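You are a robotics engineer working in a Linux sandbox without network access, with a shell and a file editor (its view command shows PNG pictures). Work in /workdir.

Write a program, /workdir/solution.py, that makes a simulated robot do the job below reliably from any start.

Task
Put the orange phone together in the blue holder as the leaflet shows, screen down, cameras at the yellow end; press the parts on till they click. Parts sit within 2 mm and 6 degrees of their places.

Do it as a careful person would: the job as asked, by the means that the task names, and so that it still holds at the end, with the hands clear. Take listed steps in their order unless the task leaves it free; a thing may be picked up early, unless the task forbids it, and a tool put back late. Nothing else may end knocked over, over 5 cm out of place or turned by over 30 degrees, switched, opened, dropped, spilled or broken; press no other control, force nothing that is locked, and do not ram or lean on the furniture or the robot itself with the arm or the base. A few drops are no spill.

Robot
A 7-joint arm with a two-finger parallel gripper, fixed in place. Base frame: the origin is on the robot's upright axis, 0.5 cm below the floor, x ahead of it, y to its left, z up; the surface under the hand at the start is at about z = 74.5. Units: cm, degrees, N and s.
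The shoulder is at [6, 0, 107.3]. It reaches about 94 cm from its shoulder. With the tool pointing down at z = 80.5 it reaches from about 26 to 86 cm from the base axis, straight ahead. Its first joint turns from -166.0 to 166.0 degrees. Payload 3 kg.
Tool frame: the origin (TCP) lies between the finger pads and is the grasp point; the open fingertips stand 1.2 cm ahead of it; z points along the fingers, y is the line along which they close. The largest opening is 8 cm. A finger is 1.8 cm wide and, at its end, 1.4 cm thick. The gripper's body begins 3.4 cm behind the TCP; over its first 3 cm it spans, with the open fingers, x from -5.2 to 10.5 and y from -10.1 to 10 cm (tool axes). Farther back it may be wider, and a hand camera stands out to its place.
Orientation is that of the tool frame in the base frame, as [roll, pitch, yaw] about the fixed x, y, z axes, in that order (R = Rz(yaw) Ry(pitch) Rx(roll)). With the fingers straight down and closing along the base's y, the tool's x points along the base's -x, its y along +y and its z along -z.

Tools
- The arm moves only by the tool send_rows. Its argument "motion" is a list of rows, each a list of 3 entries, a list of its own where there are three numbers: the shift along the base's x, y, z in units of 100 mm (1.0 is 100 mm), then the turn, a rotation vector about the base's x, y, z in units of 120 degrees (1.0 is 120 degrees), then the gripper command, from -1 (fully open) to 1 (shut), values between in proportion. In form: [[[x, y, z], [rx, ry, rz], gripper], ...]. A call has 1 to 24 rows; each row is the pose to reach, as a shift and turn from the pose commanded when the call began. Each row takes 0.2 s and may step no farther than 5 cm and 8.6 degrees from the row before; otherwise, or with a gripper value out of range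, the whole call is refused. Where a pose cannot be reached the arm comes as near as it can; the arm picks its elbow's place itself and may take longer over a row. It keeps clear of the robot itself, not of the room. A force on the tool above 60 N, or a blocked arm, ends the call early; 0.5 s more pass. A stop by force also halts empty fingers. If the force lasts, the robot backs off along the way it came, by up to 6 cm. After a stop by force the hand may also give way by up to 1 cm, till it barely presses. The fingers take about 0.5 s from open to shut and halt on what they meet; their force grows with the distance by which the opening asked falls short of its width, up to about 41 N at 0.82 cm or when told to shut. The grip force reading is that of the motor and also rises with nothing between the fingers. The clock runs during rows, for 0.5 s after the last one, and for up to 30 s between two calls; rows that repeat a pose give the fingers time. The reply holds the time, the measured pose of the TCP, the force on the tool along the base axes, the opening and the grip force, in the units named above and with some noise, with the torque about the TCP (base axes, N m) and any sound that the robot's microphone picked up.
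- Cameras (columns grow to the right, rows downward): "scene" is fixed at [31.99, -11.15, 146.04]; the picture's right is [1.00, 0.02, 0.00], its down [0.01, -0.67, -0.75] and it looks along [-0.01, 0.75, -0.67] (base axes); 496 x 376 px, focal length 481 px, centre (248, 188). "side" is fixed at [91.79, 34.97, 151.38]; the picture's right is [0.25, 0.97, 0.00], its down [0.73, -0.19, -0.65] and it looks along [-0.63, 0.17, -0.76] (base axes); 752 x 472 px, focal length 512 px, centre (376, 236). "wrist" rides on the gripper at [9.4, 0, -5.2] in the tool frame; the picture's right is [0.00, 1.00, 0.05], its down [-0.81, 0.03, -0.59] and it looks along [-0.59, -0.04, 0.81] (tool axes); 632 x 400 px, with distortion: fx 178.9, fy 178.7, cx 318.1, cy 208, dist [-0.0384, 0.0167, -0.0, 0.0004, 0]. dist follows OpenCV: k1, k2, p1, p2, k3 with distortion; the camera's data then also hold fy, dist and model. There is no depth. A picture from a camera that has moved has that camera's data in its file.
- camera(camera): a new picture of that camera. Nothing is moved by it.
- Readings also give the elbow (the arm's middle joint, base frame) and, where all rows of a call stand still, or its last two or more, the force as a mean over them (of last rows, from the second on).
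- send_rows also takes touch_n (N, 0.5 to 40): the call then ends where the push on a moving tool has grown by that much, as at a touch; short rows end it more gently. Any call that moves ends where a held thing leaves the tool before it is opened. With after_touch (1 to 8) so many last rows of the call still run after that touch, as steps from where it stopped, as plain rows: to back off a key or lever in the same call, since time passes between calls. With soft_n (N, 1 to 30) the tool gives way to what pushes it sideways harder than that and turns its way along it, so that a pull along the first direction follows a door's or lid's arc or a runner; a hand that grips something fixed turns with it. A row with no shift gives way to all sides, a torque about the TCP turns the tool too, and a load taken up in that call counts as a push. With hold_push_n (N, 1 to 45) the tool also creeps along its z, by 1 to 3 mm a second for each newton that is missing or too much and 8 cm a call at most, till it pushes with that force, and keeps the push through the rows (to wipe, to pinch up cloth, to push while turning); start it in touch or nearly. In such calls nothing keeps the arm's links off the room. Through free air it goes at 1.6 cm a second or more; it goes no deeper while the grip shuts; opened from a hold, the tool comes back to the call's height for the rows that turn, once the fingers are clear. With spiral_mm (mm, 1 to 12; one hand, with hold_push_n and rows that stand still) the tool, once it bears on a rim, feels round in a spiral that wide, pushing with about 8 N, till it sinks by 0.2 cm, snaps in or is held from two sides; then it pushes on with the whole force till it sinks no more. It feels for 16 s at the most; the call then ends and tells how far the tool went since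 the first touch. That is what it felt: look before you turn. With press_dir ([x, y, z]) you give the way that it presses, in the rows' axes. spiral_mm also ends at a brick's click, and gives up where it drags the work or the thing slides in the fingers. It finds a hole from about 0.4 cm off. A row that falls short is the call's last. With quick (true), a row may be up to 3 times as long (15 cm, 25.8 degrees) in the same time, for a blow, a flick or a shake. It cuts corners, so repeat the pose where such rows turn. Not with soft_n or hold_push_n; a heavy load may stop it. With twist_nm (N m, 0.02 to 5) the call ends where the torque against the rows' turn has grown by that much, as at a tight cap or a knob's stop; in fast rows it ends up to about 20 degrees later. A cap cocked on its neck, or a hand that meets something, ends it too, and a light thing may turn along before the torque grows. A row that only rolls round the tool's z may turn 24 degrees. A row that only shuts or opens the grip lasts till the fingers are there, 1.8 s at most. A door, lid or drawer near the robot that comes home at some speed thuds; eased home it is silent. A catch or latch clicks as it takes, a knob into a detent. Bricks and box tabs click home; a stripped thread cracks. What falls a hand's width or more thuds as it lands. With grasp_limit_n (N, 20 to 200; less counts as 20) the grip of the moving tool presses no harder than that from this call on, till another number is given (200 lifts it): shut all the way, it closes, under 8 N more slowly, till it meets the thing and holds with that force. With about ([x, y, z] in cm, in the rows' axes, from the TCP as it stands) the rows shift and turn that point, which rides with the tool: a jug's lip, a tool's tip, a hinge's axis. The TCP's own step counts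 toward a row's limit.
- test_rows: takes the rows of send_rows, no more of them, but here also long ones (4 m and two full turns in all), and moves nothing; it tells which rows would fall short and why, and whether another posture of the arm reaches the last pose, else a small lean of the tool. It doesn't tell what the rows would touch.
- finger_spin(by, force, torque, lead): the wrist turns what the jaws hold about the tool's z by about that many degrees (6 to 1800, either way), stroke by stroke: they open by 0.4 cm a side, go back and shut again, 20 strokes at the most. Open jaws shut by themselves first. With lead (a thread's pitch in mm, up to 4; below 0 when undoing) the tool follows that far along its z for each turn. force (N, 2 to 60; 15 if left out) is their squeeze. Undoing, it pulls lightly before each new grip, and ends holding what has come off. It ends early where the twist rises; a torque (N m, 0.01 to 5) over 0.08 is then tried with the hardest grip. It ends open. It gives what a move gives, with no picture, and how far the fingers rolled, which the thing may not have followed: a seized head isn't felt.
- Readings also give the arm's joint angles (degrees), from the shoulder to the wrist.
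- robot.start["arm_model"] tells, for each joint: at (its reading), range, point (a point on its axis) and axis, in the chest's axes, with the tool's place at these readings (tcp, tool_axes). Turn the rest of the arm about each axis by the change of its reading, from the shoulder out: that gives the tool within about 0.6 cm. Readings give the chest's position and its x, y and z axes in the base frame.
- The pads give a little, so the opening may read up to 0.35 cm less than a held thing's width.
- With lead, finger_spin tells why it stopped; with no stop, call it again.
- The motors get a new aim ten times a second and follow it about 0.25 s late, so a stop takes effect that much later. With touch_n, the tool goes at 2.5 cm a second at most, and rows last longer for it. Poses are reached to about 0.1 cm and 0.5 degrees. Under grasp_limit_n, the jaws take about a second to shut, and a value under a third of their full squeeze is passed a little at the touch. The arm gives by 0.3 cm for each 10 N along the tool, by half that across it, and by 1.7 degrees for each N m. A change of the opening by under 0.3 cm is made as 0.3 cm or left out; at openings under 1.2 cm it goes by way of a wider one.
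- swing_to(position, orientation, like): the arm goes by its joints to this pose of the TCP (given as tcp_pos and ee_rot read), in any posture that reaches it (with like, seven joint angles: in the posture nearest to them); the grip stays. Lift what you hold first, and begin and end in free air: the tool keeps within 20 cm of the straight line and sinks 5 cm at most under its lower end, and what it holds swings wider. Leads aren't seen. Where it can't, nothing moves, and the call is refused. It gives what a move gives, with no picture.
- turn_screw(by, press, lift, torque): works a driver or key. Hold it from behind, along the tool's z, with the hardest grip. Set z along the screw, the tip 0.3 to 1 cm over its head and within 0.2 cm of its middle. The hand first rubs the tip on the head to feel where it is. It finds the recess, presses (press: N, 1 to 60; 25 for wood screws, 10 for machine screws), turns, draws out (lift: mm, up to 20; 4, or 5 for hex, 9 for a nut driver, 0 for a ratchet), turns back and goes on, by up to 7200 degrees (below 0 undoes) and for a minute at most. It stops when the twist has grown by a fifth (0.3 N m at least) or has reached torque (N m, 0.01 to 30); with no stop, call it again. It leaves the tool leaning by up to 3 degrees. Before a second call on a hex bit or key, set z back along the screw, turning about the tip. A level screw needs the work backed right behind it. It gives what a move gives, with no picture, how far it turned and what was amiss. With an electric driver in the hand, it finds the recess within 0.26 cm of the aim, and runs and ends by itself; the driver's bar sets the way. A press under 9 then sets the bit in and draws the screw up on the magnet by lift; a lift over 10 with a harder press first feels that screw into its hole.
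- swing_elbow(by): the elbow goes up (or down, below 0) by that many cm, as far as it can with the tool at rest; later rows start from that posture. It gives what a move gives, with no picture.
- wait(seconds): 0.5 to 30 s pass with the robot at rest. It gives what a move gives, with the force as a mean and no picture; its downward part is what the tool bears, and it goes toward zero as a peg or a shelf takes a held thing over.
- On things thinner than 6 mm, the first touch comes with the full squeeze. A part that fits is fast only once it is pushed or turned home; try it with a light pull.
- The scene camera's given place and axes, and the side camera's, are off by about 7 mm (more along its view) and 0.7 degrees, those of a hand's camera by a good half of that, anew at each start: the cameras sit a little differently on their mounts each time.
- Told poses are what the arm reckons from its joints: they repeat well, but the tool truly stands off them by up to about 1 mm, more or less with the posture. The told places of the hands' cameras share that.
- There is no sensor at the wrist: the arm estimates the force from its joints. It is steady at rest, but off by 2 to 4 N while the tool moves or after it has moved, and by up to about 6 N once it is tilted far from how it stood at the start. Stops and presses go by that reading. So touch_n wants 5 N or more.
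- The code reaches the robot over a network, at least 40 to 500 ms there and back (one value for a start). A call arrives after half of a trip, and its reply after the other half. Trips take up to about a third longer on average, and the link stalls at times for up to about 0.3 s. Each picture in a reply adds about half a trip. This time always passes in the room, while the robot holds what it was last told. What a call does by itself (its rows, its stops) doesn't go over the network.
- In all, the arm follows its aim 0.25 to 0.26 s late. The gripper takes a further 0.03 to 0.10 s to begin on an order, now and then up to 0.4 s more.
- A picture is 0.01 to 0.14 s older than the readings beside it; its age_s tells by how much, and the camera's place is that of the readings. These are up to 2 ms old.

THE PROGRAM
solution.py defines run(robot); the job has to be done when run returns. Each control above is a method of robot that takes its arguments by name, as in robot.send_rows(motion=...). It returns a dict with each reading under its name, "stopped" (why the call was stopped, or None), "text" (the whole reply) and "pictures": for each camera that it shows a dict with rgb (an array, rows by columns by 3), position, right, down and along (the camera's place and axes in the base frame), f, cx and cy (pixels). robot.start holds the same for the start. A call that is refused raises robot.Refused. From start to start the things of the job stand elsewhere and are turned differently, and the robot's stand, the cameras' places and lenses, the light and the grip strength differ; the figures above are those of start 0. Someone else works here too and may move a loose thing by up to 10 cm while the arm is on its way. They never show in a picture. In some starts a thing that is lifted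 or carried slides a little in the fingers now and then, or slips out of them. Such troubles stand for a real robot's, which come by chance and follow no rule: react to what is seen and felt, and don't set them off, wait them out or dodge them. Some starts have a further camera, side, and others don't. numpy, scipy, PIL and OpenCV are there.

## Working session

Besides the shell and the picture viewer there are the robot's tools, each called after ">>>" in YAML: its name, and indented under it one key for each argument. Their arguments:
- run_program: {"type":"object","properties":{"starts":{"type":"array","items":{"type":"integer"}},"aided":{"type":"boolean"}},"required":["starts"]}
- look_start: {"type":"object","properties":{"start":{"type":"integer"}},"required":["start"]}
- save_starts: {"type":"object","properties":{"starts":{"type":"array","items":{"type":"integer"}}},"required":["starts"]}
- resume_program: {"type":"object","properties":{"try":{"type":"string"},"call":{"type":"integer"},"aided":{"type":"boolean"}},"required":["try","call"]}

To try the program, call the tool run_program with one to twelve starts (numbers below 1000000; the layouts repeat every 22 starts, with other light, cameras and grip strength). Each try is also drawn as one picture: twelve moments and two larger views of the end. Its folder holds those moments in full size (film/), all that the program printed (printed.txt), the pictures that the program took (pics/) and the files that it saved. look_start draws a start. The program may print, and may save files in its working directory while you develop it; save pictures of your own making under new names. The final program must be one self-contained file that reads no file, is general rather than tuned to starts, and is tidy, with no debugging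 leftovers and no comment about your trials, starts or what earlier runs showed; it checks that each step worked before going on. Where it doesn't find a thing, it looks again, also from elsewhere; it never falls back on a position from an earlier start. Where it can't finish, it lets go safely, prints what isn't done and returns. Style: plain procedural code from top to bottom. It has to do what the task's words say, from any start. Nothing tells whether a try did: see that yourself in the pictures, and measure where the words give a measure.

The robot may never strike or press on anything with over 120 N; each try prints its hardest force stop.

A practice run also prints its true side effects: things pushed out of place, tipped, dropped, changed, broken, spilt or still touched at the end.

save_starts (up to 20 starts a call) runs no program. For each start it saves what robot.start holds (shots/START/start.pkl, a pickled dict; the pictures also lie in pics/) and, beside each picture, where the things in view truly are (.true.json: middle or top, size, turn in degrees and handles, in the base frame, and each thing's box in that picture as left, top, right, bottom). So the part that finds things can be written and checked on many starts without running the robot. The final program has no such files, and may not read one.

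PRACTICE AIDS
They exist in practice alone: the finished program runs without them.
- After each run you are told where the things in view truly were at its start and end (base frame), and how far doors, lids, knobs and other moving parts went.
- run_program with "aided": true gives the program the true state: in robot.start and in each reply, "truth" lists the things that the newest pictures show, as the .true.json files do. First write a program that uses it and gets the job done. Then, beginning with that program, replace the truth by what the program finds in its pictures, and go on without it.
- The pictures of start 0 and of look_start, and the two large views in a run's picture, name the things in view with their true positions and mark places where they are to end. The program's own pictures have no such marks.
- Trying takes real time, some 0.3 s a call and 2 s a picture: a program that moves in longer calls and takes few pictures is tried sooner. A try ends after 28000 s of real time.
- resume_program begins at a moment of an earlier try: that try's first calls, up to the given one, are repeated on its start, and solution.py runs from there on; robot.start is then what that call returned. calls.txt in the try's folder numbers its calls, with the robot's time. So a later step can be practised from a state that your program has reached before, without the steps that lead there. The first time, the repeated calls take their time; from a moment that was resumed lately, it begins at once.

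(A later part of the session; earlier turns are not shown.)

```bash
cd /workdir && ls && cat mk.sh && wc -l src/*.py && cat src/1_head.py src/2_parts.py
```

```text
H.pkl
HP.pkl
a.py
b.py
ba.py
cal8.pkl
core.py
dev.py
devlog.py
ex1.py
ex2.py
ex3.py
exl.py
exl2.py
exlib.py
ld.py
meas.py
mk.sh
mont.py
pics
rs.py
runs
shots
sl.py
solution.py
src
start0
t1.py
t2.py
t3.py
t4.py
t5.py
t6.py
t7.py
t8.py
t9.py
tr.py
v
cat src/[1-9]*.py > core.py; cat core.py devlog.py > solution.py; python -m pyflakes core.py 2>/dev/null; python -c "import core"
  129 src/1_head.py
   56 src/2_parts.py
   56 src/3_geom.py
  327 src/4_vision.py
  176 src/5_motion.py
  127 src/6_setup.py
  302 src/7_work.py
 1173 total
"""Put the orange phone together in the blue holder, in the order of the leaflet.

Lengths are in cm, angles in degrees, forces in N. A pose is a 4 x 4 matrix.
"""
from collections import namedtuple
from functools import lru_cache
from itertools import product
from types import SimpleNamespace

import cv2
import numpy as np
from scipy import fft
from scipy.optimize import least_squares
from scipy.spatial.transform import Rotation

# ---------------------------------------------------------------------------
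# What the things look like
# ---------------------------------------------------------------------------
# A drawing is a list of level patches at nominal size, painted in order; the first is the
# outline. x runs across the phone, y toward its camera end, z up from the part's underside.
# A patch with a wall is the top of a block that high. Only sharp patches are used to measure.

Patch = namedtuple("Patch", "x y width length radius z colour wall sharp", defaults=(0, True))

BLACK, DARK, GREY, STEEL, WHITE = ((v, v, v) for v in (25, 50, 100, 140, 205))
GREEN, BLUE, NAVY = (50, 105, 60), (40, 70, 135), (25, 30, 75)
GOLD, YELLOW, AMBER = (190, 155, 70), (205, 175, 25), (200, 135, 20)
ORANGE, COPPER, RED = (205, 100, 25), (190, 115, 65), (185, 45, 35)


def disc(x, y, diameter, z, colour, wall=0, sharp=True):
    return Patch(x, y, diameter, diameter, diameter / 2, z, colour, wall, sharp)


def socket(x, y, width, length):
    """A socket of the main board: bright rim, dark floor and gold contact."""
    return [Patch(x, y, width + 0.3, length + 0.3, 0, 0.3, STEEL, sharp=False),
            Patch(x, y, width + 0.1, length + 0.1, 0, 0.24, DARK, sharp=False),
            Patch(x, y, 0.58 * width, 0.16, 0, 0.24, GOLD)]


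DRAWINGS = {
    "holder": (
        Patch(0, 0, 8.7, 17.8, 0.8, -1.5, BLUE, 0.6, False),
        Patch(0, 8.25, 7.6, 0.9, 0.2, -1.5, YELLOW, sharp=False),
        disc(-4.78, 0, 0.76, -1.78, WHITE),
        disc(4.78, 0, 0.76, -1.78, WHITE),
        Patch(0, 0, 4.48, 12.8, 0.3, 0, DARK),
        Patch(0, 7.2, 4.0, 0.7, 0, 0.5, YELLOW, sharp=False)),
    "screen frame": (
        Patch(0, 0, 6.0, 13.6, 0.9, 0.4, DARK, 0.4, False),
        Patch(0, 0, 5.8, 13.4, 0.8, 0.4, STEEL, sharp=False),
        Patch(0, -1.1, 5.6, 6.2, 0, 0.6, DARK, sharp=False),
        Patch(0, -1.1, 5.8, 4.3, 0, 0.4, STEEL, sharp=False),
        Patch(0, -1.1, 5.3, 5.9, 0, 0.4, GREY, sharp=False),
        Patch(-1.69, -1.1, 1.55, 5.35, 0, 0.4, WHITE),
        Patch(1.69, -1.1, 1.55, 5.35, 0, 0.4, WHITE),
        Patch(0, -1.1, 1.2, 6.0, 0, 0.4, DARK),
        Patch(-1.0, 4.1, 1.9, 2.0, 0.2, 0.4, COPPER),
        disc(1.08, 5.8, 0.44, 0.4, DARK)),
    "charge board": (
        Patch(0, 0, 5.4, 2.2, 0.5, 0.24, BLUE, 0.24),
        disc(-1.525, -0.27, 1.5, 0.34, STEEL),
        disc(-1.525, -0.27, 1.3, 0.34, BLUE),
        Patch(1.56, -0.28, 1.9, 1.7, 0, 0.34, STEEL, sharp=False),
        Patch(1.56, -0.28, 1.7, 1.5, 0, 0.34, BLUE, sharp=False),
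        Patch(0, 0.65, 1.4, 0.65, 0, 0.3, NAVY, sharp=False),
        Patch(0, 0.65, 0.72, 0.16, 0, 0.24, GOLD),
        Patch(0, -0.77, 0.85, 0.65, 0, 0.57, STEEL, sharp=False)),
    "main board": (
        Patch(0, 0, 5.4, 4.4, 0.5, 0.24, GREEN, 0.24),
        *socket(-1.72, 1.22, 1.3, 1.3), *socket(-0.15, 1.22, 1.1, 1.1),
        *socket(1.68, 1.22, 1.5, 0.9), *socket(-1.11, -0.5, 2.4, 1.4),
        *socket(1.415, -0.5, 1.6, 1.4),
        Patch(0, -1.8, 1.45, 0.7, 0, 0.3, BLACK, sharp=False),
        Patch(0, -1.8, 0.72, 0.16, 0, 0.24, GOLD)),
    "flex strip": (
        Patch(0, 0, 1.1, 6.0, 0, 0.06, AMBER),
        Patch(0, 3.2, 1.1, 0.5, 0, 0.7, AMBER, sharp=False),
        Patch(0, -3.2, 1.1, 0.5, 0, 0.7, AMBER, sharp=False),
        Patch(0, 3.65, 1.24, 0.5, 0, 0.72, STEEL, 0.3),
        Patch(0, -3.65, 1.24, 0.5, 0, 0.72, STEEL, 0.3)),
    "earpiece": (
        Patch(0, 0, 1.5, 0.9, 0, 0.42, BLACK, 0.42),
        Patch(0, 0, 1.22, 0.58, 0.24, 0.44, WHITE),
        Patch(0, 0, 0.9, 0.36, 0, 0.44, STEEL, sharp=False)),
    "memory module": (
        Patch(0, 0, 1.6, 1.4, 0, 0.36, STEEL, 0.36),
        *[Patch(x, y, 0.11, 0.3, 0, 0.36, BLACK) for x in (-0.4, 0, 0.4) for y in (-0.3, 0.3)]),
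    "heat spreader": (
        Patch(0, 0, 2.4, 1.4, 0, 0.3, COPPER, 0.3),),
    "small camera": (
        Patch(0, 0, 1.1, 1.1, 0, 0.42, STEEL, 0.42, False),
        Patch(0, 0, 1.0, 1.0, 0.1, 0.46, GOLD),
        disc(0, 0, 0.68, 0.58, BLACK, 0.12),
        disc(0, 0, 0.45, 0.6, NAVY, sharp=False)),
    "large camera": (
        Patch(0, 0, 1.3, 1.3, 0, 0.42, STEEL, 0.42, False),
        Patch(0, 0, 1.2, 1.2, 0.15, 0.46, DARK),
        disc(0, 0, 0.6, 0.6, NAVY)),
    "loudspeaker": (
        Patch(0, 0, 1.6, 1.4, 0, 0.48, WHITE, 0.48),
        Patch(0, 0, 1.24, 1.04, 0.31, 0.5, DARK),
        Patch(0, 0, 0.81, 0.62, 0.28, 0.52, STEEL)),
    "vibration motor": (
        disc(0, 0, 1.2, 0.42, STEEL, 0.42, False),
        disc(0, 0, 0.9, 0.45, RED)),
    "battery": (
        Patch(0, 0, 5.2, 5.8, 0, 0.56, YELLOW, 0.56),
        Patch(0, -0.085, 5.2, 5.2, 0, 0.56, WHITE),
        Patch(0.25, -2.1, 0.8, 0.7, 0, 0.56, STEEL, sharp=False),
        Patch(1.5, -1.95, 0.8, 0.8, 0, 0.56, STEEL, sharp=False),
        Patch(0, 0.55, 2.4, 0.3, 0, 0.56, STEEL, sharp=False)),
    "charging coil": (
        Patch(0, 0, 5.56, 4.0, 0.1, 0.44, BLACK),
        disc(0, 0, 3.52, 0.45, COPPER),
        disc(0, 0, 1.45, 0.45, BLACK)),
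    "back shell": (
        Patch(0, 0, 6.0, 13.6, 0.9, 1.15, ORANGE, 1.0),
        Patch(-0.99, 5.52, 3.0, 1.45, 0.3, 1.15, DARK),
        disc(0, 2.55, 1.0, 1.15, GREY)),
    "fingerprint reader": (
        disc(0, 0, 1.4, 0.36, STEEL, 0.2, False),
        disc(0, 0, 1.12, 0.38, BLACK)),
    "lens cover": (
        Patch(0, 0, 3.5, 2.0, 0.5, 0.38, BLACK, 0.22),
        *[disc(x, 0, d, 0.41, colour) for x in (-0.785, 0.785)
          for d, colour in ((1.02, STEEL), (0.83, NAVY))]),
}

# ---------------------------------------------------------------------------
# How they go together
# ---------------------------------------------------------------------------
# The parts in the order of the leaflet, at nominal size.
#   seat     its place in the phone
#   period   the turn after which it is the same again
#   grip     y and z of the fingertips on it; they always close across the phone
#   lift     how far above the seat it is let go, where neighbours are under the fingers
#   presses  x, y and z of the spots at which it is pressed home, and the opening for that

Part = namedtuple("Part", "seat period grip lift presses")

PARTS = {
    "screen frame": Part((0, 0, 0), 360, (-0.6, 0.08), 0, []),
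    "charge board": Part((0, -5.35, 0.4), 360, (0, 0.04), 0.1, [(0, 0, 0.38, 1.5)]),
    "main board": Part((0, 4.25, 0.4), 360, (-1.0, 0.04), 0, [(0, 0, 0.38, 0)]),
    "flex strip": Part((0, -1.125, 0.4), 180, (3.5, 0.44), 0,
                       [(0, 3.65, 0.75, 0), (0, -3.65, 0.75, 0)]),
    "earpiece": Part((1.68, 5.47, 0.64), 180, (0, 0.17), 0, [(0, 0, 0.46, 0)]),
    "memory module": Part((1.415, 3.75, 0.64), 180, (0.1, 0.16), 0, [(0, 0.1, 0.4, 0)]),
    "heat spreader": Part((-1.11, 3.75, 0.64), 180, (0.1, 0.1), 0.33, [(0, 0.1, 0.3, 0)]),
    "large camera": Part((-1.72, 5.47, 0.64), 90, (0.1, 0.17), 0, [(-0.1, 0, 0.6, 0)]),
    "small camera": Part((-0.15, 5.47, 0.64), 90, (0.1, 0.2), 0.43, [(0.4, 0, 0.6, 0)]),
    "loudspeaker": Part((1.56, -5.63, 0.64), 180, (-0.4, 0.22), 0.15, [(0.2, -0.3, 0.52, 0)]),
    "vibration motor": Part((-1.525, -5.62, 0.64), 1, (-0.5, 0.19), 0.18, [(-0.2, -0.4, 0.45, 0)]),
    "battery": Part((0, -1.1, 0.5), 360, (0, 0.1), 0, [(0, 0, 0.56, 0)]),
    "charging coil": Part((0, -1.1, 0.7), 180, (0, 0.04), 0, [(0, 0, 0.44, 0)]),
    "back shell": Part((0, 0, 0.3), 360, (-0.6, 0.4), 0, [(0, 0, 1.15, 0)]),
    "fingerprint reader": Part((0, 2.55, 1.3), 1, (0, 0.18), 0, [(0, 0, 0.4, 0)]),
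    "lens cover": Part((-0.99, 5.52, 1.3), 180, (0, 0.18), 0, [(0, 0, 0.42, 0)]),
}

# ---------------------------------------------------------------------------
# The robot and the workplace
# ---------------------------------------------------------------------------

TIP = 1.2                   # the fingertips stand this far ahead of the tool's origin
FINGER_HALF_WIDTH = 0.9
FULL_OPENING = 8.0

HAND_CORNERS = np.array([(x, side * y, z) for side in (-1, 1) for x, y, z in (
    (0.9, 5.4, TIP), (-0.9, 5.4, TIP), (2.2, 10.1, -3.4), (-2.2, 10.1, -3.4),
    (-5.2, 3, -3.4), (11.5, 2.5, -3.4), (13.5, 2.5, -6))])
HAND_LENGTH, WRIST_OFFSET = 21.0, 8.8
ARM_SPAN = (30, 71.0)       # from shoulder to wrist, short of fully bent and fully stretched
WRIST_RANGE = (-112, 202)
LEAFLET_HALF_WIDTH = 27
SURE = 0.6                  # the confidence from which a close look counts as having found a part
TABLE_HEIGHT = 74.3         # roughly; the true height is felt
PAD_ABOVE_TABLE = 2.0       # the holder's pad
POSTS_ABOVE_TABLE = 1.4     # the posts on which the parts are laid out


class Trouble(Exception):
    """A step did not work."""
```

```bash
cd /workdir && cat src/3_geom.py src/4_vision.py
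```

```text
# ---------------------------------------------------------------------------
# Geometry
# ---------------------------------------------------------------------------

def make_pose(position=(0, 0, 0), turn=(0, 0, 0)):
    """The pose at this position, turned by this rotation vector."""
    pose = np.eye(4)
    pose[:3, :3] = Rotation.from_rotvec(np.radians(turn)).as_matrix()
    pose[:3, 3] = position
    return pose


def level_pose(position, yaw=0):
    return make_pose(position, (0, 0, yaw))


def raised(pose, height):
    return make_pose((0, 0, height)) @ pose


def apply(pose, points):
    return np.asarray(points, float) @ pose[:3, :3].T + pose[:3, 3]


def relative(base, pose):
    return np.linalg.inv(base) @ pose


def turn_between(start, end):
    return np.degrees(Rotation.from_matrix(end[:3, :3] @ start[:3, :3].T).as_rotvec())


def yaw_of(pose):
    return np.degrees(np.arctan2(pose[1, 0], pose[0, 0]))


def tilt_of(pose):
    return np.degrees(np.arccos(min(1, abs(pose[2, 2]))))


def wrap(angle, period=360):
    return (angle + period / 2) % period - period / 2


def direction(yaw):
    return np.array([np.cos(np.radians(yaw)), np.sin(np.radians(yaw)), 0])


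def unit(vectors):
    return vectors / (np.linalg.norm(vectors, axis=-1, keepdims=True) + 1e-9)


def first(items):
    return items[0]


# ---------------------------------------------------------------------------
# Finding and measuring things in pictures
# ---------------------------------------------------------------------------

def camera_pose(picture):
    pose = make_pose(picture["position"])
    axes = np.column_stack([picture[key] for key in ("right", "down", "along")])
    pose[:3, :3] = Rotation.from_matrix(axes).as_matrix()
    return pose


def make_view(picture, correction):
    """A picture ready to measure in; correction is the error of the camera's told pose."""
    told = camera_pose(picture)
    return SimpleNamespace(
        image=cv2.GaussianBlur(np.float32(picture["rgb"]), (0, 0), 0.6),
        clear=np.ones(picture["rgb"].shape[:2], np.float32),
        told=told, pose=told @ correction,
        focal=np.array([picture["f"], picture.get("fy", picture["f"])]),
        centre=np.array([picture["cx"], picture["cy"]]),
        distortion=np.array(picture.get("dist", np.zeros(5)), float))


def project(view, points, camera=None):
    """The pixels of base-frame points; far outside the picture for those that can't be seen."""
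    camera = view.pose if camera is None else camera
    local = (points - camera[:3, 3]) @ camera[:3, :3]
    x, y = (np.clip(local[..., i] / np.maximum(local[..., 2], 1e-3), -3, 3) for i in (0, 1))
    k1, k2, p1, p2, k3 = view.distortion
    r2 = x * x + y * y
    gain = 1 + r2 * (k1 + r2 * (k2 + r2 * k3))
    u = x * gain + 2 * p1 * x * y + p2 * (r2 + 2 * x * x)
    v = y * gain + 2 * p2 * x * y + p1 * (r2 + 2 * y * y)
    return np.stack([u, v], -1) * view.focal + view.centre


def rays(view, pixels):
    """The base-frame directions in which these pixels look."""
    flat = cv2.undistortPoints(((pixels - view.centre) / view.focal)[:, None], np.eye(3),
                               view.distortion)[:, 0]
    return unit(np.column_stack([flat, np.ones(len(flat))]) @ view.pose[:3, :3].T)


def sample(image, pixels, method=cv2.INTER_LINEAR):
    return cv2.remap(image, np.float32(pixels), None, method)


def hide_box(view, pose, low, high):
    """Mark the pixels that a box covers as not to be used."""
    grid = np.meshgrid(*np.linspace(low, high, 5).T)
    pixels = project(view, apply(pose, np.stack(grid, -1).reshape(-1, 3)))
    cv2.fillConvexPoly(view.clear, cv2.convexHull(np.int32(np.round(pixels))), 0)


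def outline(patch, spacing):
    """Points round a patch, and the outward normal at each."""
    points, normals = [], []
    half = np.array([patch.width, patch.length]) / 2 - patch.radius
    for side in range(4):
        out, along = direction(90 * side), direction(90 * side + 90)
        depth, span = half[side % 2], half[1 - side % 2]
        count = int(2 * span / spacing)
        for step in np.arange(count) - (count - 1) / 2:
            points.append(out * (depth + patch.radius) + along * step * spacing)
            normals.append(out)
        count = round(np.pi / 2 * patch.radius / spacing)
        for step in np.arange(count) + 0.5:
            normals.append(direction(90 * (side + step / count)))
            points.append(out * depth + along * span + patch.radius * normals[-1])
    return np.array(points) + (patch.x, patch.y, patch.z), np.array(normals)


def paint(patches, points):
    """The colour of a drawing at these points; zero where it has none."""
    colours = np.zeros(points.shape[:-1] + (3,), np.float32)
    for patch in patches:
        half = np.array([patch.width, patch.length]) / 2 - patch.radius
        beyond = np.maximum(np.abs(points[..., :2] - (patch.x, patch.y)) - half, 0)
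        colours[np.linalg.norm(beyond, axis=-1) <= patch.radius] = patch.colour
    return colours


def shades(rgb):
    """Log brightness and two hue channels, which change little with the light."""
    red, green, blue = np.moveaxis(np.log(np.maximum(rgb, 0) + 20), -1, 0)
    return np.stack([(red + green + blue) / 3, 1.4 * (red - green),
                     0.6 * (red + green) - 1.2 * blue], -1)


def edge_field(image):
    """For each pixel the direction of the edge there, as a doubled angle; short where faint."""
    dx, dy = (cv2.Sobel(image, cv2.CV_32F, *order) / 8 for order in ((1, 0), (0, 1)))
    xx, yy, xy = (dx * dx).sum(-1), (dy * dy).sum(-1), (dx * dy).sum(-1)
    return np.stack([xx - yy, 2 * xy]) / (xx + yy + 0.003)


def square_grid(radius, cell):
    steps = np.arange(-round(radius / cell), round(radius / cell) + 1) * cell
    x, y = np.meshgrid(steps, steps)
    return np.stack([x, y, 0 * x], -1)


def face_height(name):
    """The height of the face on which most of a thing's pattern lies."""
    return next(patch.z for patch in DRAWINGS[name] if patch.sharp)


def radius_of(name):
    return np.hypot(DRAWINGS[name][0].width, DRAWINGS[name][0].length) / 2


@lru_cache(None)
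def templates(name):
    """The cell size at which a thing is searched for, and its looks at every turn."""
    radius = radius_of(name)
    cell = 0.07 if radius < 1.5 else 0.12 if radius < 4 else 0.22
    period = PARTS[name].period if name in PARTS else 360
    grid = square_grid(1.3 * radius + 2 * cell, cell)
    size = len(grid)
    fine = square_grid((3 * size - 1) / 2 * cell / 3, cell / 3)
    looks = []
    for yaw in np.arange(0, period, 10 if radius < 2.5 else 5):
        colours = paint(DRAWINGS[name], apply(level_pose((0, 0, 0), -yaw), fine))
        inside = np.float32(colours.any(-1))
        colours[inside == 0] = GREY
        inside, colours = (cv2.resize(cv2.GaussianBlur(image, (0, 0), 1.5), (size, size),
                                      interpolation=cv2.INTER_AREA) for image in (inside, colours))
        body, reach = np.float32(inside > 0.7), np.float32(inside > 0.01)
        tones = shades(colours)
        edges = edge_field(tones) * reach
        tones[..., 0] -= tones[body > 0, 0].mean()
        tones = np.moveaxis(tones, -1, 0) * body
        looks.append((yaw, np.concatenate([edges / np.linalg.norm(edges),
                                           tones / np.linalg.norm(tones), [reach, body]])))
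    return cell, looks


def search(view, name, scale, centre, radius):
    """The best match (score up to 1, pose) for a thing lying level within radius of centre."""
    cell, looks = templates(name)
    margin = looks[0][1].shape[-1] // 2
    grid = square_grid(radius / scale + margin * cell, cell) * scale + centre
    pixels = project(view, grid + (0, 0, face_height(name) * scale))
    fine = sample(view.image, cv2.resize(pixels, None, fx=2, fy=2))
    tones = shades(cv2.resize(fine, pixels.shape[:2], interpolation=cv2.INTER_AREA))
    seen = cv2.erode(np.float32(sample(view.clear, pixels) > 0.99), None)
    edges = edge_field(tones) * seen
    tones = np.moveaxis(tones - np.float32([tones[..., 0].mean(), 0, 0]), -1, 0)
    size = [fft.next_fast_len(len(grid), True)] * 2
    spectra = fft.rfft2(np.concatenate(
        [edges, tones, [(edges ** 2).sum(0), (tones ** 2).sum(0), seen]]), size)
    count = len(grid) - 2 * margin
    best = (0, level_pose(centre))
    for yaw, look in looks:
        kernel = np.conj(fft.rfft2(look, size))
        both = spectra[:7] * kernel
        sums = [both[:2].sum(0), both[2:5].sum(0), both[5], both[6],
                spectra[2] * kernel[6], spectra[7] * kernel[6]]
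        edge, tone, edge_power, tone_power, brightness, visible = (
            fft.irfft2(np.array(sums), size)[:, :count, :count])
        area = look[6].sum()
        edge /= np.sqrt(np.maximum(edge_power, 0) + 0.01 * area)
        tone /= np.sqrt(np.maximum(tone_power - brightness ** 2 / area, 0) + 0.002 * area)
        scores = (edge + tone) / 2 * (visible > 0.85 * area)
        row, column = np.unravel_index(scores.argmax(), scores.shape)
        if scores[row, column] > best[0]:
            best = scores[row, column], level_pose(grid[row + margin, column + margin], yaw)
    return best


@lru_cache(None)
def edge_model(patches):
    """Points on a drawing's sharp edges: place, normal, wall height and colour step inward."""
    found = []
    for index, patch in enumerate(patches):
        if not patch.sharp:
            continue
        points, normals = outline(patch, np.clip((patch.width + patch.length) / 30, 0.08, 0.2))
        inner, outer = points - 0.02 * normals, points + 0.02 * normals
        beside = paint(patches, outer)
        steps = unit(shades(np.float32(patch.colour)) - shades(beside))
        steps[~beside.any(-1)] = 0
        keep = ~paint(patches[index + 1:], inner).any(-1) & (beside != patch.colour).any(-1)
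        found.append([a[keep] for a in (points, normals, np.full(len(keep), patch.wall), steps)])
    return [np.concatenate(column) for column in zip(*found)]


def find_edges(view, drawing, scale, pose, reach):
    """Where a thing's edges lie in a view, within reach pixels of where the pose puts them."""
    points, normals, walls, steps = edge_model(drawing)
    outward = normals @ pose[:3, :3].T
    facing = ((view.pose[:3, 3] - apply(pose, points * scale)) * outward).sum(1) > 0
    points = points - np.outer(walls * facing, (0, 0, 1))
    places = apply(pose, points * scale)
    pixels = project(view, places)
    along = unit(project(view, places + 0.01 * np.cross(pose[:3, 2], outward)) - pixels)
    across = along[:, ::-1] * (-1, 1)
    offsets = np.arange(-reach - 0.75, reach + 0.8, 0.25)
    lines = pixels[:, None] + offsets[:, None] * across[:, None]
    profile = sum(sample(view.image, lines + k * along[:, None], cv2.INTER_CUBIC)
                  for k in (-1, 0, 1)) / 3
    strength = np.linalg.norm(profile[:, :-4] - profile[:, 4:], axis=-1)
    tones = shades(profile)
    agreement = (unit(tones[:, :-4] - tones[:, 4:]) * steps[:, None]).sum(-1)
    agreement[~steps.any(-1)] = 1
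    before, here, after = strength[:, :-2], strength[:, 1:-1], strength[:, 2:]
    merit = here * (here > before) * (here >= after) * (agreement[:, 1:-1] > 0.2)
    peak = np.arange(len(points)), merit.argmax(1)
    bend = np.minimum(before[peak] - 2 * here[peak] + after[peak], -1e-6)
    shift = offsets[peak[1] + 3] + 0.125 * (before[peak] - after[peak]) / bend
    visible = sample(view.clear, lines).min(1) > 0.99
    good = visible & (merit[peak] > 3)
    return SimpleNamespace(
        view=view, points=points[good], across=across[good], visible=visible.sum(),
        pixels=(pixels + shift[:, None] * across)[good],
        weight=np.minimum(merit[peak][good] / 15, 1))


def edge_errors(edges, scale, pose, camera=None):
    expected = project(edges.view, apply(pose, edges.points * scale), camera)
    return ((expected - edges.pixels) * edges.across).sum(1)


def agreeing_share(found, scale, pose):
    agree = sum((np.abs(edge_errors(edges, scale, pose)) < 0.7).sum() for edges in found)
    return agree / max(sum(edges.visible for edges in found), 20)


def soften(errors, limit):
    """Errors whose squares grow only slowly beyond the limit, so that strays count little."""
    return np.sign(errors) * limit * np.sqrt(np.log1p((errors / limit) ** 2))


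def fit(views, drawing, scale, guess, freedom, reaches=(4, 2.5, 1.5, 1.5)):
    """Fit a drawing to the views. Gives the share of its edges that agree, and its pose.

    freedom tells how far the pose may be from the guess: x, y, z and the turns about them.
    """
    def pose_at(change):
        return guess @ make_pose(*np.split(change * freedom, 2))

    def errors(change):
        pose = pose_at(change)
        return np.concatenate([soften(edge_errors(edges, scale, pose), reach / 4) * edges.weight
                               for edges in found] + [change])

    change = np.zeros(6)
    for reach in reaches:
        found = [find_edges(view, drawing, scale, pose_at(change), reach) for view in views]
        change = least_squares(errors, change, max_nfev=15).x
    return agreeing_share(found, scale, pose_at(change)), pose_at(change)


def fit_camera(views, name, scale, guess):
    """Fit the camera's correction and the kit's scale to views of a level thing of known height.

    Gives the share of edges that agree, the scale, the thing's pose and the correction.
    """
    def solution(change):
        shift, turn, (x, y, yaw), (growth,) = np.split(change, (3, 6, 9))
        return (scale + 0.05 * growth, guess @ level_pose((x, y, 0), 5 * yaw),
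                make_pose(shift, 0.4 * turn))

    def errors(change):
        size, pose, correction = solution(change)
        return np.concatenate([
            soften(edge_errors(edges, size, pose, edges.view.told @ correction), reach / 4)
            * edges.weight for edges in found] + [change])

    drawing, found = DRAWINGS[name], []
    for view in views:
        _, pose = max((search(view, name, scale, guess[:3, 3] + (0, 0, height), 3)
                       for height in np.arange(-2, 2.1, 0.5)), key=first)
        _, pose = fit([view], drawing, scale, pose, (0.5, 0.5, 0.5, 0.3, 0.3, 4))
        found.append(find_edges(view, drawing, scale, pose, 2))
    change = np.zeros(10)
    for reach in (40, 4, 2.5, 1.5, 1.5):
        change = least_squares(errors, change, max_nfev=20).x
        size, pose, correction = solution(change)
        for view in views:
            view.pose = view.told @ correction
        found = [find_edges(view, drawing, size, pose, min(reach, 4)) for view in views]
    return agreeing_share(found, size, pose), size, pose, correction


def meeting_depth(base, ray, other):
    """How far along a ray it passes nearest to another one that starts base away from it."""
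    across = np.cross(ray, other)
    return (np.cross(base, other) * across).sum(-1) / ((across ** 2).sum(-1) + 1e-9)


def stereo_points(view, other):
    """The base-frame places of the spots that can be recognised in both views."""
    spots, marks = zip(*(cv2.SIFT_create(contrastThreshold=0.02).detectAndCompute(
        np.uint8(v.image.mean(-1).clip(0, 255)), np.uint8(v.clear)) for v in (view, other)))
    if min(map(len, spots)) < 2:
        return np.zeros((0, 3))
    pairs = np.array([(a.queryIdx, a.trainIdx) for a, b in cv2.BFMatcher().knnMatch(*marks, k=2)
                      if a.distance < 0.7 * b.distance], int).reshape(-1, 2)
    if not len(pairs):
        return np.zeros((0, 3))
    a, b = (rays(v, cv2.KeyPoint_convert(found))[index]
            for v, found, index in zip((view, other), spots, pairs.T))
    base = other.pose[:3, 3] - view.pose[:3, 3]
    depth = meeting_depth(base, a, b)
    meet = (np.abs(unit(np.cross(a, b)) @ base) < 0.25) & (depth > 12) & (depth < 70)
    return (view.pose[:3, 3] + depth[:, None] * a)[meet]


def locate(views, name, scale, centre, radius):
    """The best match (confidence up to 1, pose) for a part in two views, at whatever height."""
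    face = (0, 0, face_height(name) * scale)
    eyes = [view.pose[:3, 3] for view in views]
    matches = [search(view, name, scale, centre, radius) for view in views]
    ray, other = (unit(pose[:3, 3] + face - eye) for (_, pose), eye in zip(matches, eyes))
    meeting = eyes[0] + meeting_depth(eyes[1] - eyes[0], ray, other) * ray - face
    if 0.2 < abs(meeting[2] - centre[2]) < 4:
        matches += [search(view, name, scale, meeting, 1) for view in views]
    results = []
    for score, pose in matches:
        for turn in (0, 180) if PARTS[name].period == 360 else (0,):
            share, fitted = fit(views, DRAWINGS[name], scale, pose @ level_pose((0, 0, 0), turn),
                                (0.3, 0.3, 0.3, 1, 1, 6))
            results.append(((score + share) / 2, fitted))
    return max(results, key=first)
```

```bash
cd /workdir && cat src/5_motion.py src/6_setup.py
```

```text
# ---------------------------------------------------------------------------
# Moving the hand
# ---------------------------------------------------------------------------

def tool_pose(reading):
    pose = make_pose(reading["tcp_pos"])
    pose[:3, :3] = Rotation.from_euler("xyz", reading["ee_rot"], degrees=True).as_matrix()
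    return pose


def hand_pose(position, heading, lean=(0, 0, 0)):
    """The fingers point down and the camera looks toward heading; then the hand leans."""
    return make_pose(position, lean) @ level_pose((0, 0, 0), heading) @ np.diag([-1, 1, -1, 1])


def heading_and_lean(pose):
    lean = unit(np.cross((0, 0, -1), pose[:3, 2])) * tilt_of(pose)
    return yaw_of(make_pose(turn=-lean) @ pose) + 180, lean


def bearing(job, position):
    x, y = position[:2] - job.shoulder[:2]
    return np.degrees(np.arctan2(y, x))


def wrist_turn(job, pose):
    """The hand's heading, counted from the way that the arm points."""
    middle = np.mean(WRIST_RANGE)
    return wrap(heading_and_lean(pose)[0] - bearing(job, pose[:3, 3]) - middle) + middle


def outward_lean(job, position, angle):
    return direction(bearing(job, position) - 90) * angle


def leaflet_gap(job, pose):
    """How far the hand stays from the leaflet."""
    if job.leaflet is None:
        return np.inf
    corners = apply(relative(job.leaflet, pose), HAND_CORNERS)
    return np.maximum(corners[:, 2], np.abs(corners[:, 0]) - LEAFLET_HALF_WIDTH).min()


def stretch(job, pose):
    """The distance from the shoulder to the wrist."""
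    flange = apply(pose, (0, 0, -HAND_LENGTH)) - job.shoulder
    along = flange @ pose[:3, 2]
    return np.hypot(along, np.sqrt(flange @ flange - along ** 2) - WRIST_OFFSET)


def can_reach(job, pose):
    return (ARM_SPAN[0] < stretch(job, pose) < ARM_SPAN[1] and leaflet_gap(job, pose) > 1.0
            and WRIST_RANGE[0] < wrist_turn(job, pose) < WRIST_RANGE[1])


def path(job, start, end, step):
    """Poses from start to end, a row apart; the wrist turns the way that it has room for."""
    (heading, lean), (last_heading, last_lean) = heading_and_lean(start), heading_and_lean(end)
    shift, tip = end[:3, 3] - start[:3, 3], last_lean - lean
    turn = (wrist_turn(job, end) - wrist_turn(job, start)
            + wrap(bearing(job, end[:3, 3]) - bearing(job, start[:3, 3])))
    count = int(max(np.linalg.norm(shift) / step, (abs(turn) + np.linalg.norm(tip)) / 8)) + 1
    return [hand_pose(start[:3, 3] + share * shift, heading + share * turn, lean + share * tip)
            for share in np.arange(1, count + 1) / count]


def send(job, steps, **options):
    """Run rows, each given as (shift, turn) from the present aim."""
    grip = 1 - 2 * min(job.opening / FULL_OPENING, 1)
    rows = [[list(np.divide(shift, 10)), list(np.divide(turn, 120)), grip] for shift, turn in steps]
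    job.reading = job.robot.send_rows(motion=rows, **options)
    job.pose = tool_pose(job.reading)
    job.clicks += sum(job.reading["text"].count(sound) for sound in ("snap", "click"))


def move(job, target, step=3.0, rest=0, **options):
    """Go straight to a pose. False if something stopped the hand."""
    while True:
        poses = path(job, job.pose, target, step)
        steps = [(pose[:3, 3] - job.pose[:3, 3], turn_between(job.pose, pose)) for pose in poses]
        send(job, steps[:20] if len(steps) > 20 else steps + steps[-1:] * rest, **options)
        if job.reading["stopped"] or "out of reach" in job.reading["text"]:
            return False
        if len(steps) <= 20:
            return True


def settle(job, target):
    """Take out the error that the friction in the joints leaves after a move."""
    for _ in range(5):
        if (np.abs(target[:3, 3] - job.pose[:3, 3]).max() < 0.02
                or not move(job, target, rest=1)):
            return


def shift(job, *shifts):
    """Shift the aim by each of these in turn, all counted from where it is now."""
    send(job, [(step, np.zeros(3)) for step in shifts])


def above_parts(job, pose):
    """The pose, raised if need be until the hand clears everything on the table."""
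    return raised(pose, max(0, job.clear_height - apply(pose, HAND_CORNERS)[:, 2].min()))


def travel(job, target):
    """Go to above a pose at a height that clears the parts, and round the leaflet if need be."""
    start, end = above_parts(job, job.pose), above_parts(job, target)
    needed = min(leaflet_gap(job, start), leaflet_gap(job, end), 2.0) - 0.2
    stops = [start, end]
    for detour in (4, 8, 14, 20):
        if all(leaflet_gap(job, pose) > needed and stretch(job, pose) < ARM_SPAN[1] + 0.3
               for a, b in zip(stops, stops[1:]) for pose in path(job, a, b, 2.0)):
            break
        stops = [start, *(make_pose(-detour * direction(bearing(job, pose[:3, 3]))) @ pose
                          for pose in (start, end)), end]
    for stop in stops:
        if not np.allclose(stop[:3], job.pose[:3], rtol=0, atol=(0.02, 0.02, 0.02, 0.3)):
            if not move(job, stop, step=1.0 if stop is start else 3.0, rest=1):
                raise Trouble("the hand was stopped on its way, or lost what it held")


def set_opening(job, opening):
    job.opening = opening
    shift(job, np.zeros(3), np.zeros(3))


def feel_down(job, target):
    """Go down to a pose, or until the hand touches something. True at a touch."""
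    return not move(job, target, step=0.15, touch_n=7)


def take_view(job):
    """A picture of the wrist camera, with the fingers marked as in the way."""
    view = make_view(job.robot.camera(camera="wrist")["pictures"]["wrist"], job.correction)
    view.image *= job.white_balance
    half = job.reading["opening"] / 2
    for side in (-1, 1):
        hide_box(view, job.pose, (-1, side * (half - 0.1), -4), (1, side * (half + 1.5), TIP + 0.1))
    hide_box(view, job.pose, (-3, -12, -5), (3, 12, -1.8))
    return view


def viewpoint(job, point, heading, back, height, aside):
    """The hand pose that has the camera behind, above and beside a point; None if out of reach."""
    place = point - back * direction(heading) + (0, 0, height) + aside * direction(heading + 90)
    for angle in range(0, 41, 4):
        pose = hand_pose((0, 0, 0), heading, outward_lean(job, point, angle))
        pose[:3, 3] = place - pose[:3, :3] @ job.camera
        pose = above_parts(job, pose)
        if can_reach(job, pose):
            return pose
    return None


def look_at(job, point, heading, back, height, asides=(0,)):
    """Take views of a point, from as near to the wanted heading as the arm can."""
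    job.opening = FULL_OPENING
    for further, turn in product((0, 4, 8), sorted(range(-165, 181, 15), key=abs)):
        poses = [viewpoint(job, point, heading + turn, back + further, height + further, aside)
                 for aside in asides]
        if all(pose is not None for pose in poses):
            views = []
            for pose in poses:
                travel(job, pose)
                views.append(take_view(job))
            return views
    return []


def look_closely(job, point, heading, radius):
    """Two views from the left and the right that show everything within radius of a point."""
    aside = 2.8 + 0.15 * radius
    return look_at(job, point, heading, 2.5 + 0.85 * radius, 8 + 0.5 * radius, (-aside, aside))


# ---------------------------------------------------------------------------
# Getting to know the workplace
# ---------------------------------------------------------------------------

def begin(robot):
    start = robot.start
    pose = tool_pose(start)
    return SimpleNamespace(
        robot=robot, reading=start, pose=pose, opening=FULL_OPENING, clicks=0,
        shoulder=np.add(start["chest position"], start["arm_model"]["point"][0]),
        camera=relative(pose, camera_pose(start["pictures"]["wrist"]))[:3, 3],
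        correction=np.eye(4), white_balance=np.ones(3, np.float32), scale=1.0,
        clear_height=TABLE_HEIGHT + 8, leaflet=None, holder=None, phone=None,
        places={}, mounted=[])


def find_holder(job):
    """Find the holder in the fixed cameras' pictures, then face it and find it again."""
    middle = job.shoulder + (40, 35, TABLE_HEIGHT + PAD_ABOVE_TABLE - job.shoulder[2])
    _, guess = max((search(make_view(picture, np.eye(4)), "holder", 1, middle, 50)
                    for picture in job.robot.start["pictures"].values()), key=first)
    for turn in (0, -25, 25, -50, 50):
        heading = np.clip(bearing(job, guess[:3, 3]) + turn, -30, 85)
        lookout = hand_pose(job.shoulder + 50 * direction(heading) - (0, 0, 5), heading)
        job.reading = job.robot.swing_to(
            position=list(lookout[:3, 3]), like=[heading, 0, 0, 130, 0, 50, 0],
            orientation=list(Rotation.from_matrix(lookout[:3, :3]).as_euler("xyz", degrees=True)))
        job.pose = tool_pose(job.reading)
        ahead = np.append((job.shoulder + 65 * direction(heading))[:2], middle[2])
        score, job.holder = search(take_view(job), "holder", 1, ahead, 30)
        if score > 0.45:
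            return
    raise Trouble("the holder was not found")


def find_leaflet(job):
    """Find the plane of the leaflet, which stands behind the holder, and the colour of white."""
    heading = yaw_of(job.holder) + 90
    views = look_at(job, job.holder[:3, 3], heading, 10, 22, (-7, 0, 7))
    if not views:
        raise Trouble("the holder is out of reach")
    pixels = np.concatenate([view.image[view.clear > 0] for view in views])
    paleness = pixels.min(1)
    job.white_balance = 170 / np.median(pixels[paleness >= np.percentile(paleness, 92)], 0)
    _, job.holder = search(views[1], "holder", 1, job.holder[:3, 3], 6)
    points = np.concatenate([stereo_points(*pair) for pair in zip(views, views[1:])])
    points = apply(np.linalg.inv(job.holder), points)
    points = points[(points[:, 1] > 8) & (points[:, 2] > 1)]
    most, leaflet = 12, make_pose((0, 10, 0), (60, 0, 0))
    for yaw, slope in product(range(-45, 46), range(52, 76)):
        plane = level_pose((0, 0, 0), yaw) @ make_pose(turn=(slope, 0, 0))
        local = points @ plane[:3, :3]
        near = np.abs(local[:, 2, None] - local[:, 2]) < 0.4
        if near.sum(1).max(initial=0) > most:
            local = local[near[near.sum(1).argmax()]]
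            most, leaflet = len(local), plane @ make_pose((local.min(0) + local.max(0)) / 2)
    job.leaflet = job.holder @ leaflet @ make_pose((0, 0, 0.8))


def feel_holder(job):
    """Measure the height of the holder's pad with the fingertips."""
    job.opening = 0
    pose = fingertip_pose(job, apply(job.holder, (0, -2, 0)), yaw_of(job.holder))
    travel(job, pose)
    for _ in range(4):
        feel_down(job, raised(pose, -3))
        height = job.pose[2, 3]
        push(job, 8)
        if job.lowest[2, 3] > height - 0.2:
            job.holder = raised(job.holder, job.lowest[2, 3] - pose[2, 3])
            job.clear_height = job.holder[2, 3] + 2.7
            return
    raise Trouble("the holder was not felt")


def calibrate(job, name, guess):
    """Measure the camera's error and the kit's scale on a thing of known height; give its pose."""
    heading, views = yaw_of(guess) + 90, []
    for extra in (0, 2):
        for turn, back, height, aside in ((0, 8, 9, -3), (0, 8, 16, 4), (-85, 4, 11, 0),
                                          (-85, 10, 10, 0), (85, 4, 11, 0), (85, 10, 10, 0)):
            views += look_at(job, apply(guess, (0, -1, 0)), heading + turn,
                             back + extra, height + extra, (aside,))
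        share, scale, pose, correction = fit_camera(views, name, job.scale, guess)
        if share > 0.5:
            job.scale, job.correction = scale, correction
            job.camera = relative(job.pose, views[-1].pose)[:3, 3]
            return pose
    raise Trouble(f"the camera could not be checked on the {name}")


def table_spots(job, height):
    """Points at this height above the table, near enough together to see all of it."""
    rows = [[(x, y, height - PAD_ABOVE_TABLE) for x in range(-36, 37, 12)] for y in (-17, -5, 7)]
    return apply(job.holder, rows[0] + rows[1][::-1] + rows[2])


def covers(job, name, pose, point):
    """Whether a point is within the outline of a thing."""
    edge = DRAWINGS[name][0]
    x, y, _ = np.abs(apply(np.linalg.inv(pose), point))
    return x < job.scale * edge.width / 2 + 0.7 and y < job.scale * edge.length / 2 + 0.7


def sightings(job, spot, names):
    """Look at a spot and give the best match there (confidence, name, pose) for each part."""
    found = []
    for view in look_at(job, spot, yaw_of(job.holder) + 90, 9, 16):
        size = job.scale * np.array([3.6, 7.6, 0])
        hide_box(view, job.holder, -size - (0, 0, 1.5), size + (0, 0, 0.5))
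        for name in names:
            score, pose = search(view, name, job.scale, spot, 10)
            share, pose = fit([view], DRAWINGS[name], job.scale, pose, (0.3, 0.3, 0.1, 1, 1, 6))
            found.append(((2 * score + share) / 3, name, pose))
    return found


def survey(job):
    """Look the table over and note where each part lies."""
    found = [sighting for spot in table_spots(job, POSTS_ABOVE_TABLE)
             for sighting in sightings(job, spot, PARTS)]
    for confidence, name, pose in sorted(found, key=lambda s: -s[0] - 0.03 * radius_of(s[1])):
        taken = any(covers(job, *place, pose[:3, 3]) for place in job.places.items())
        if name not in job.places and not taken and confidence > 0.4:
            job.places[name] = pose
```

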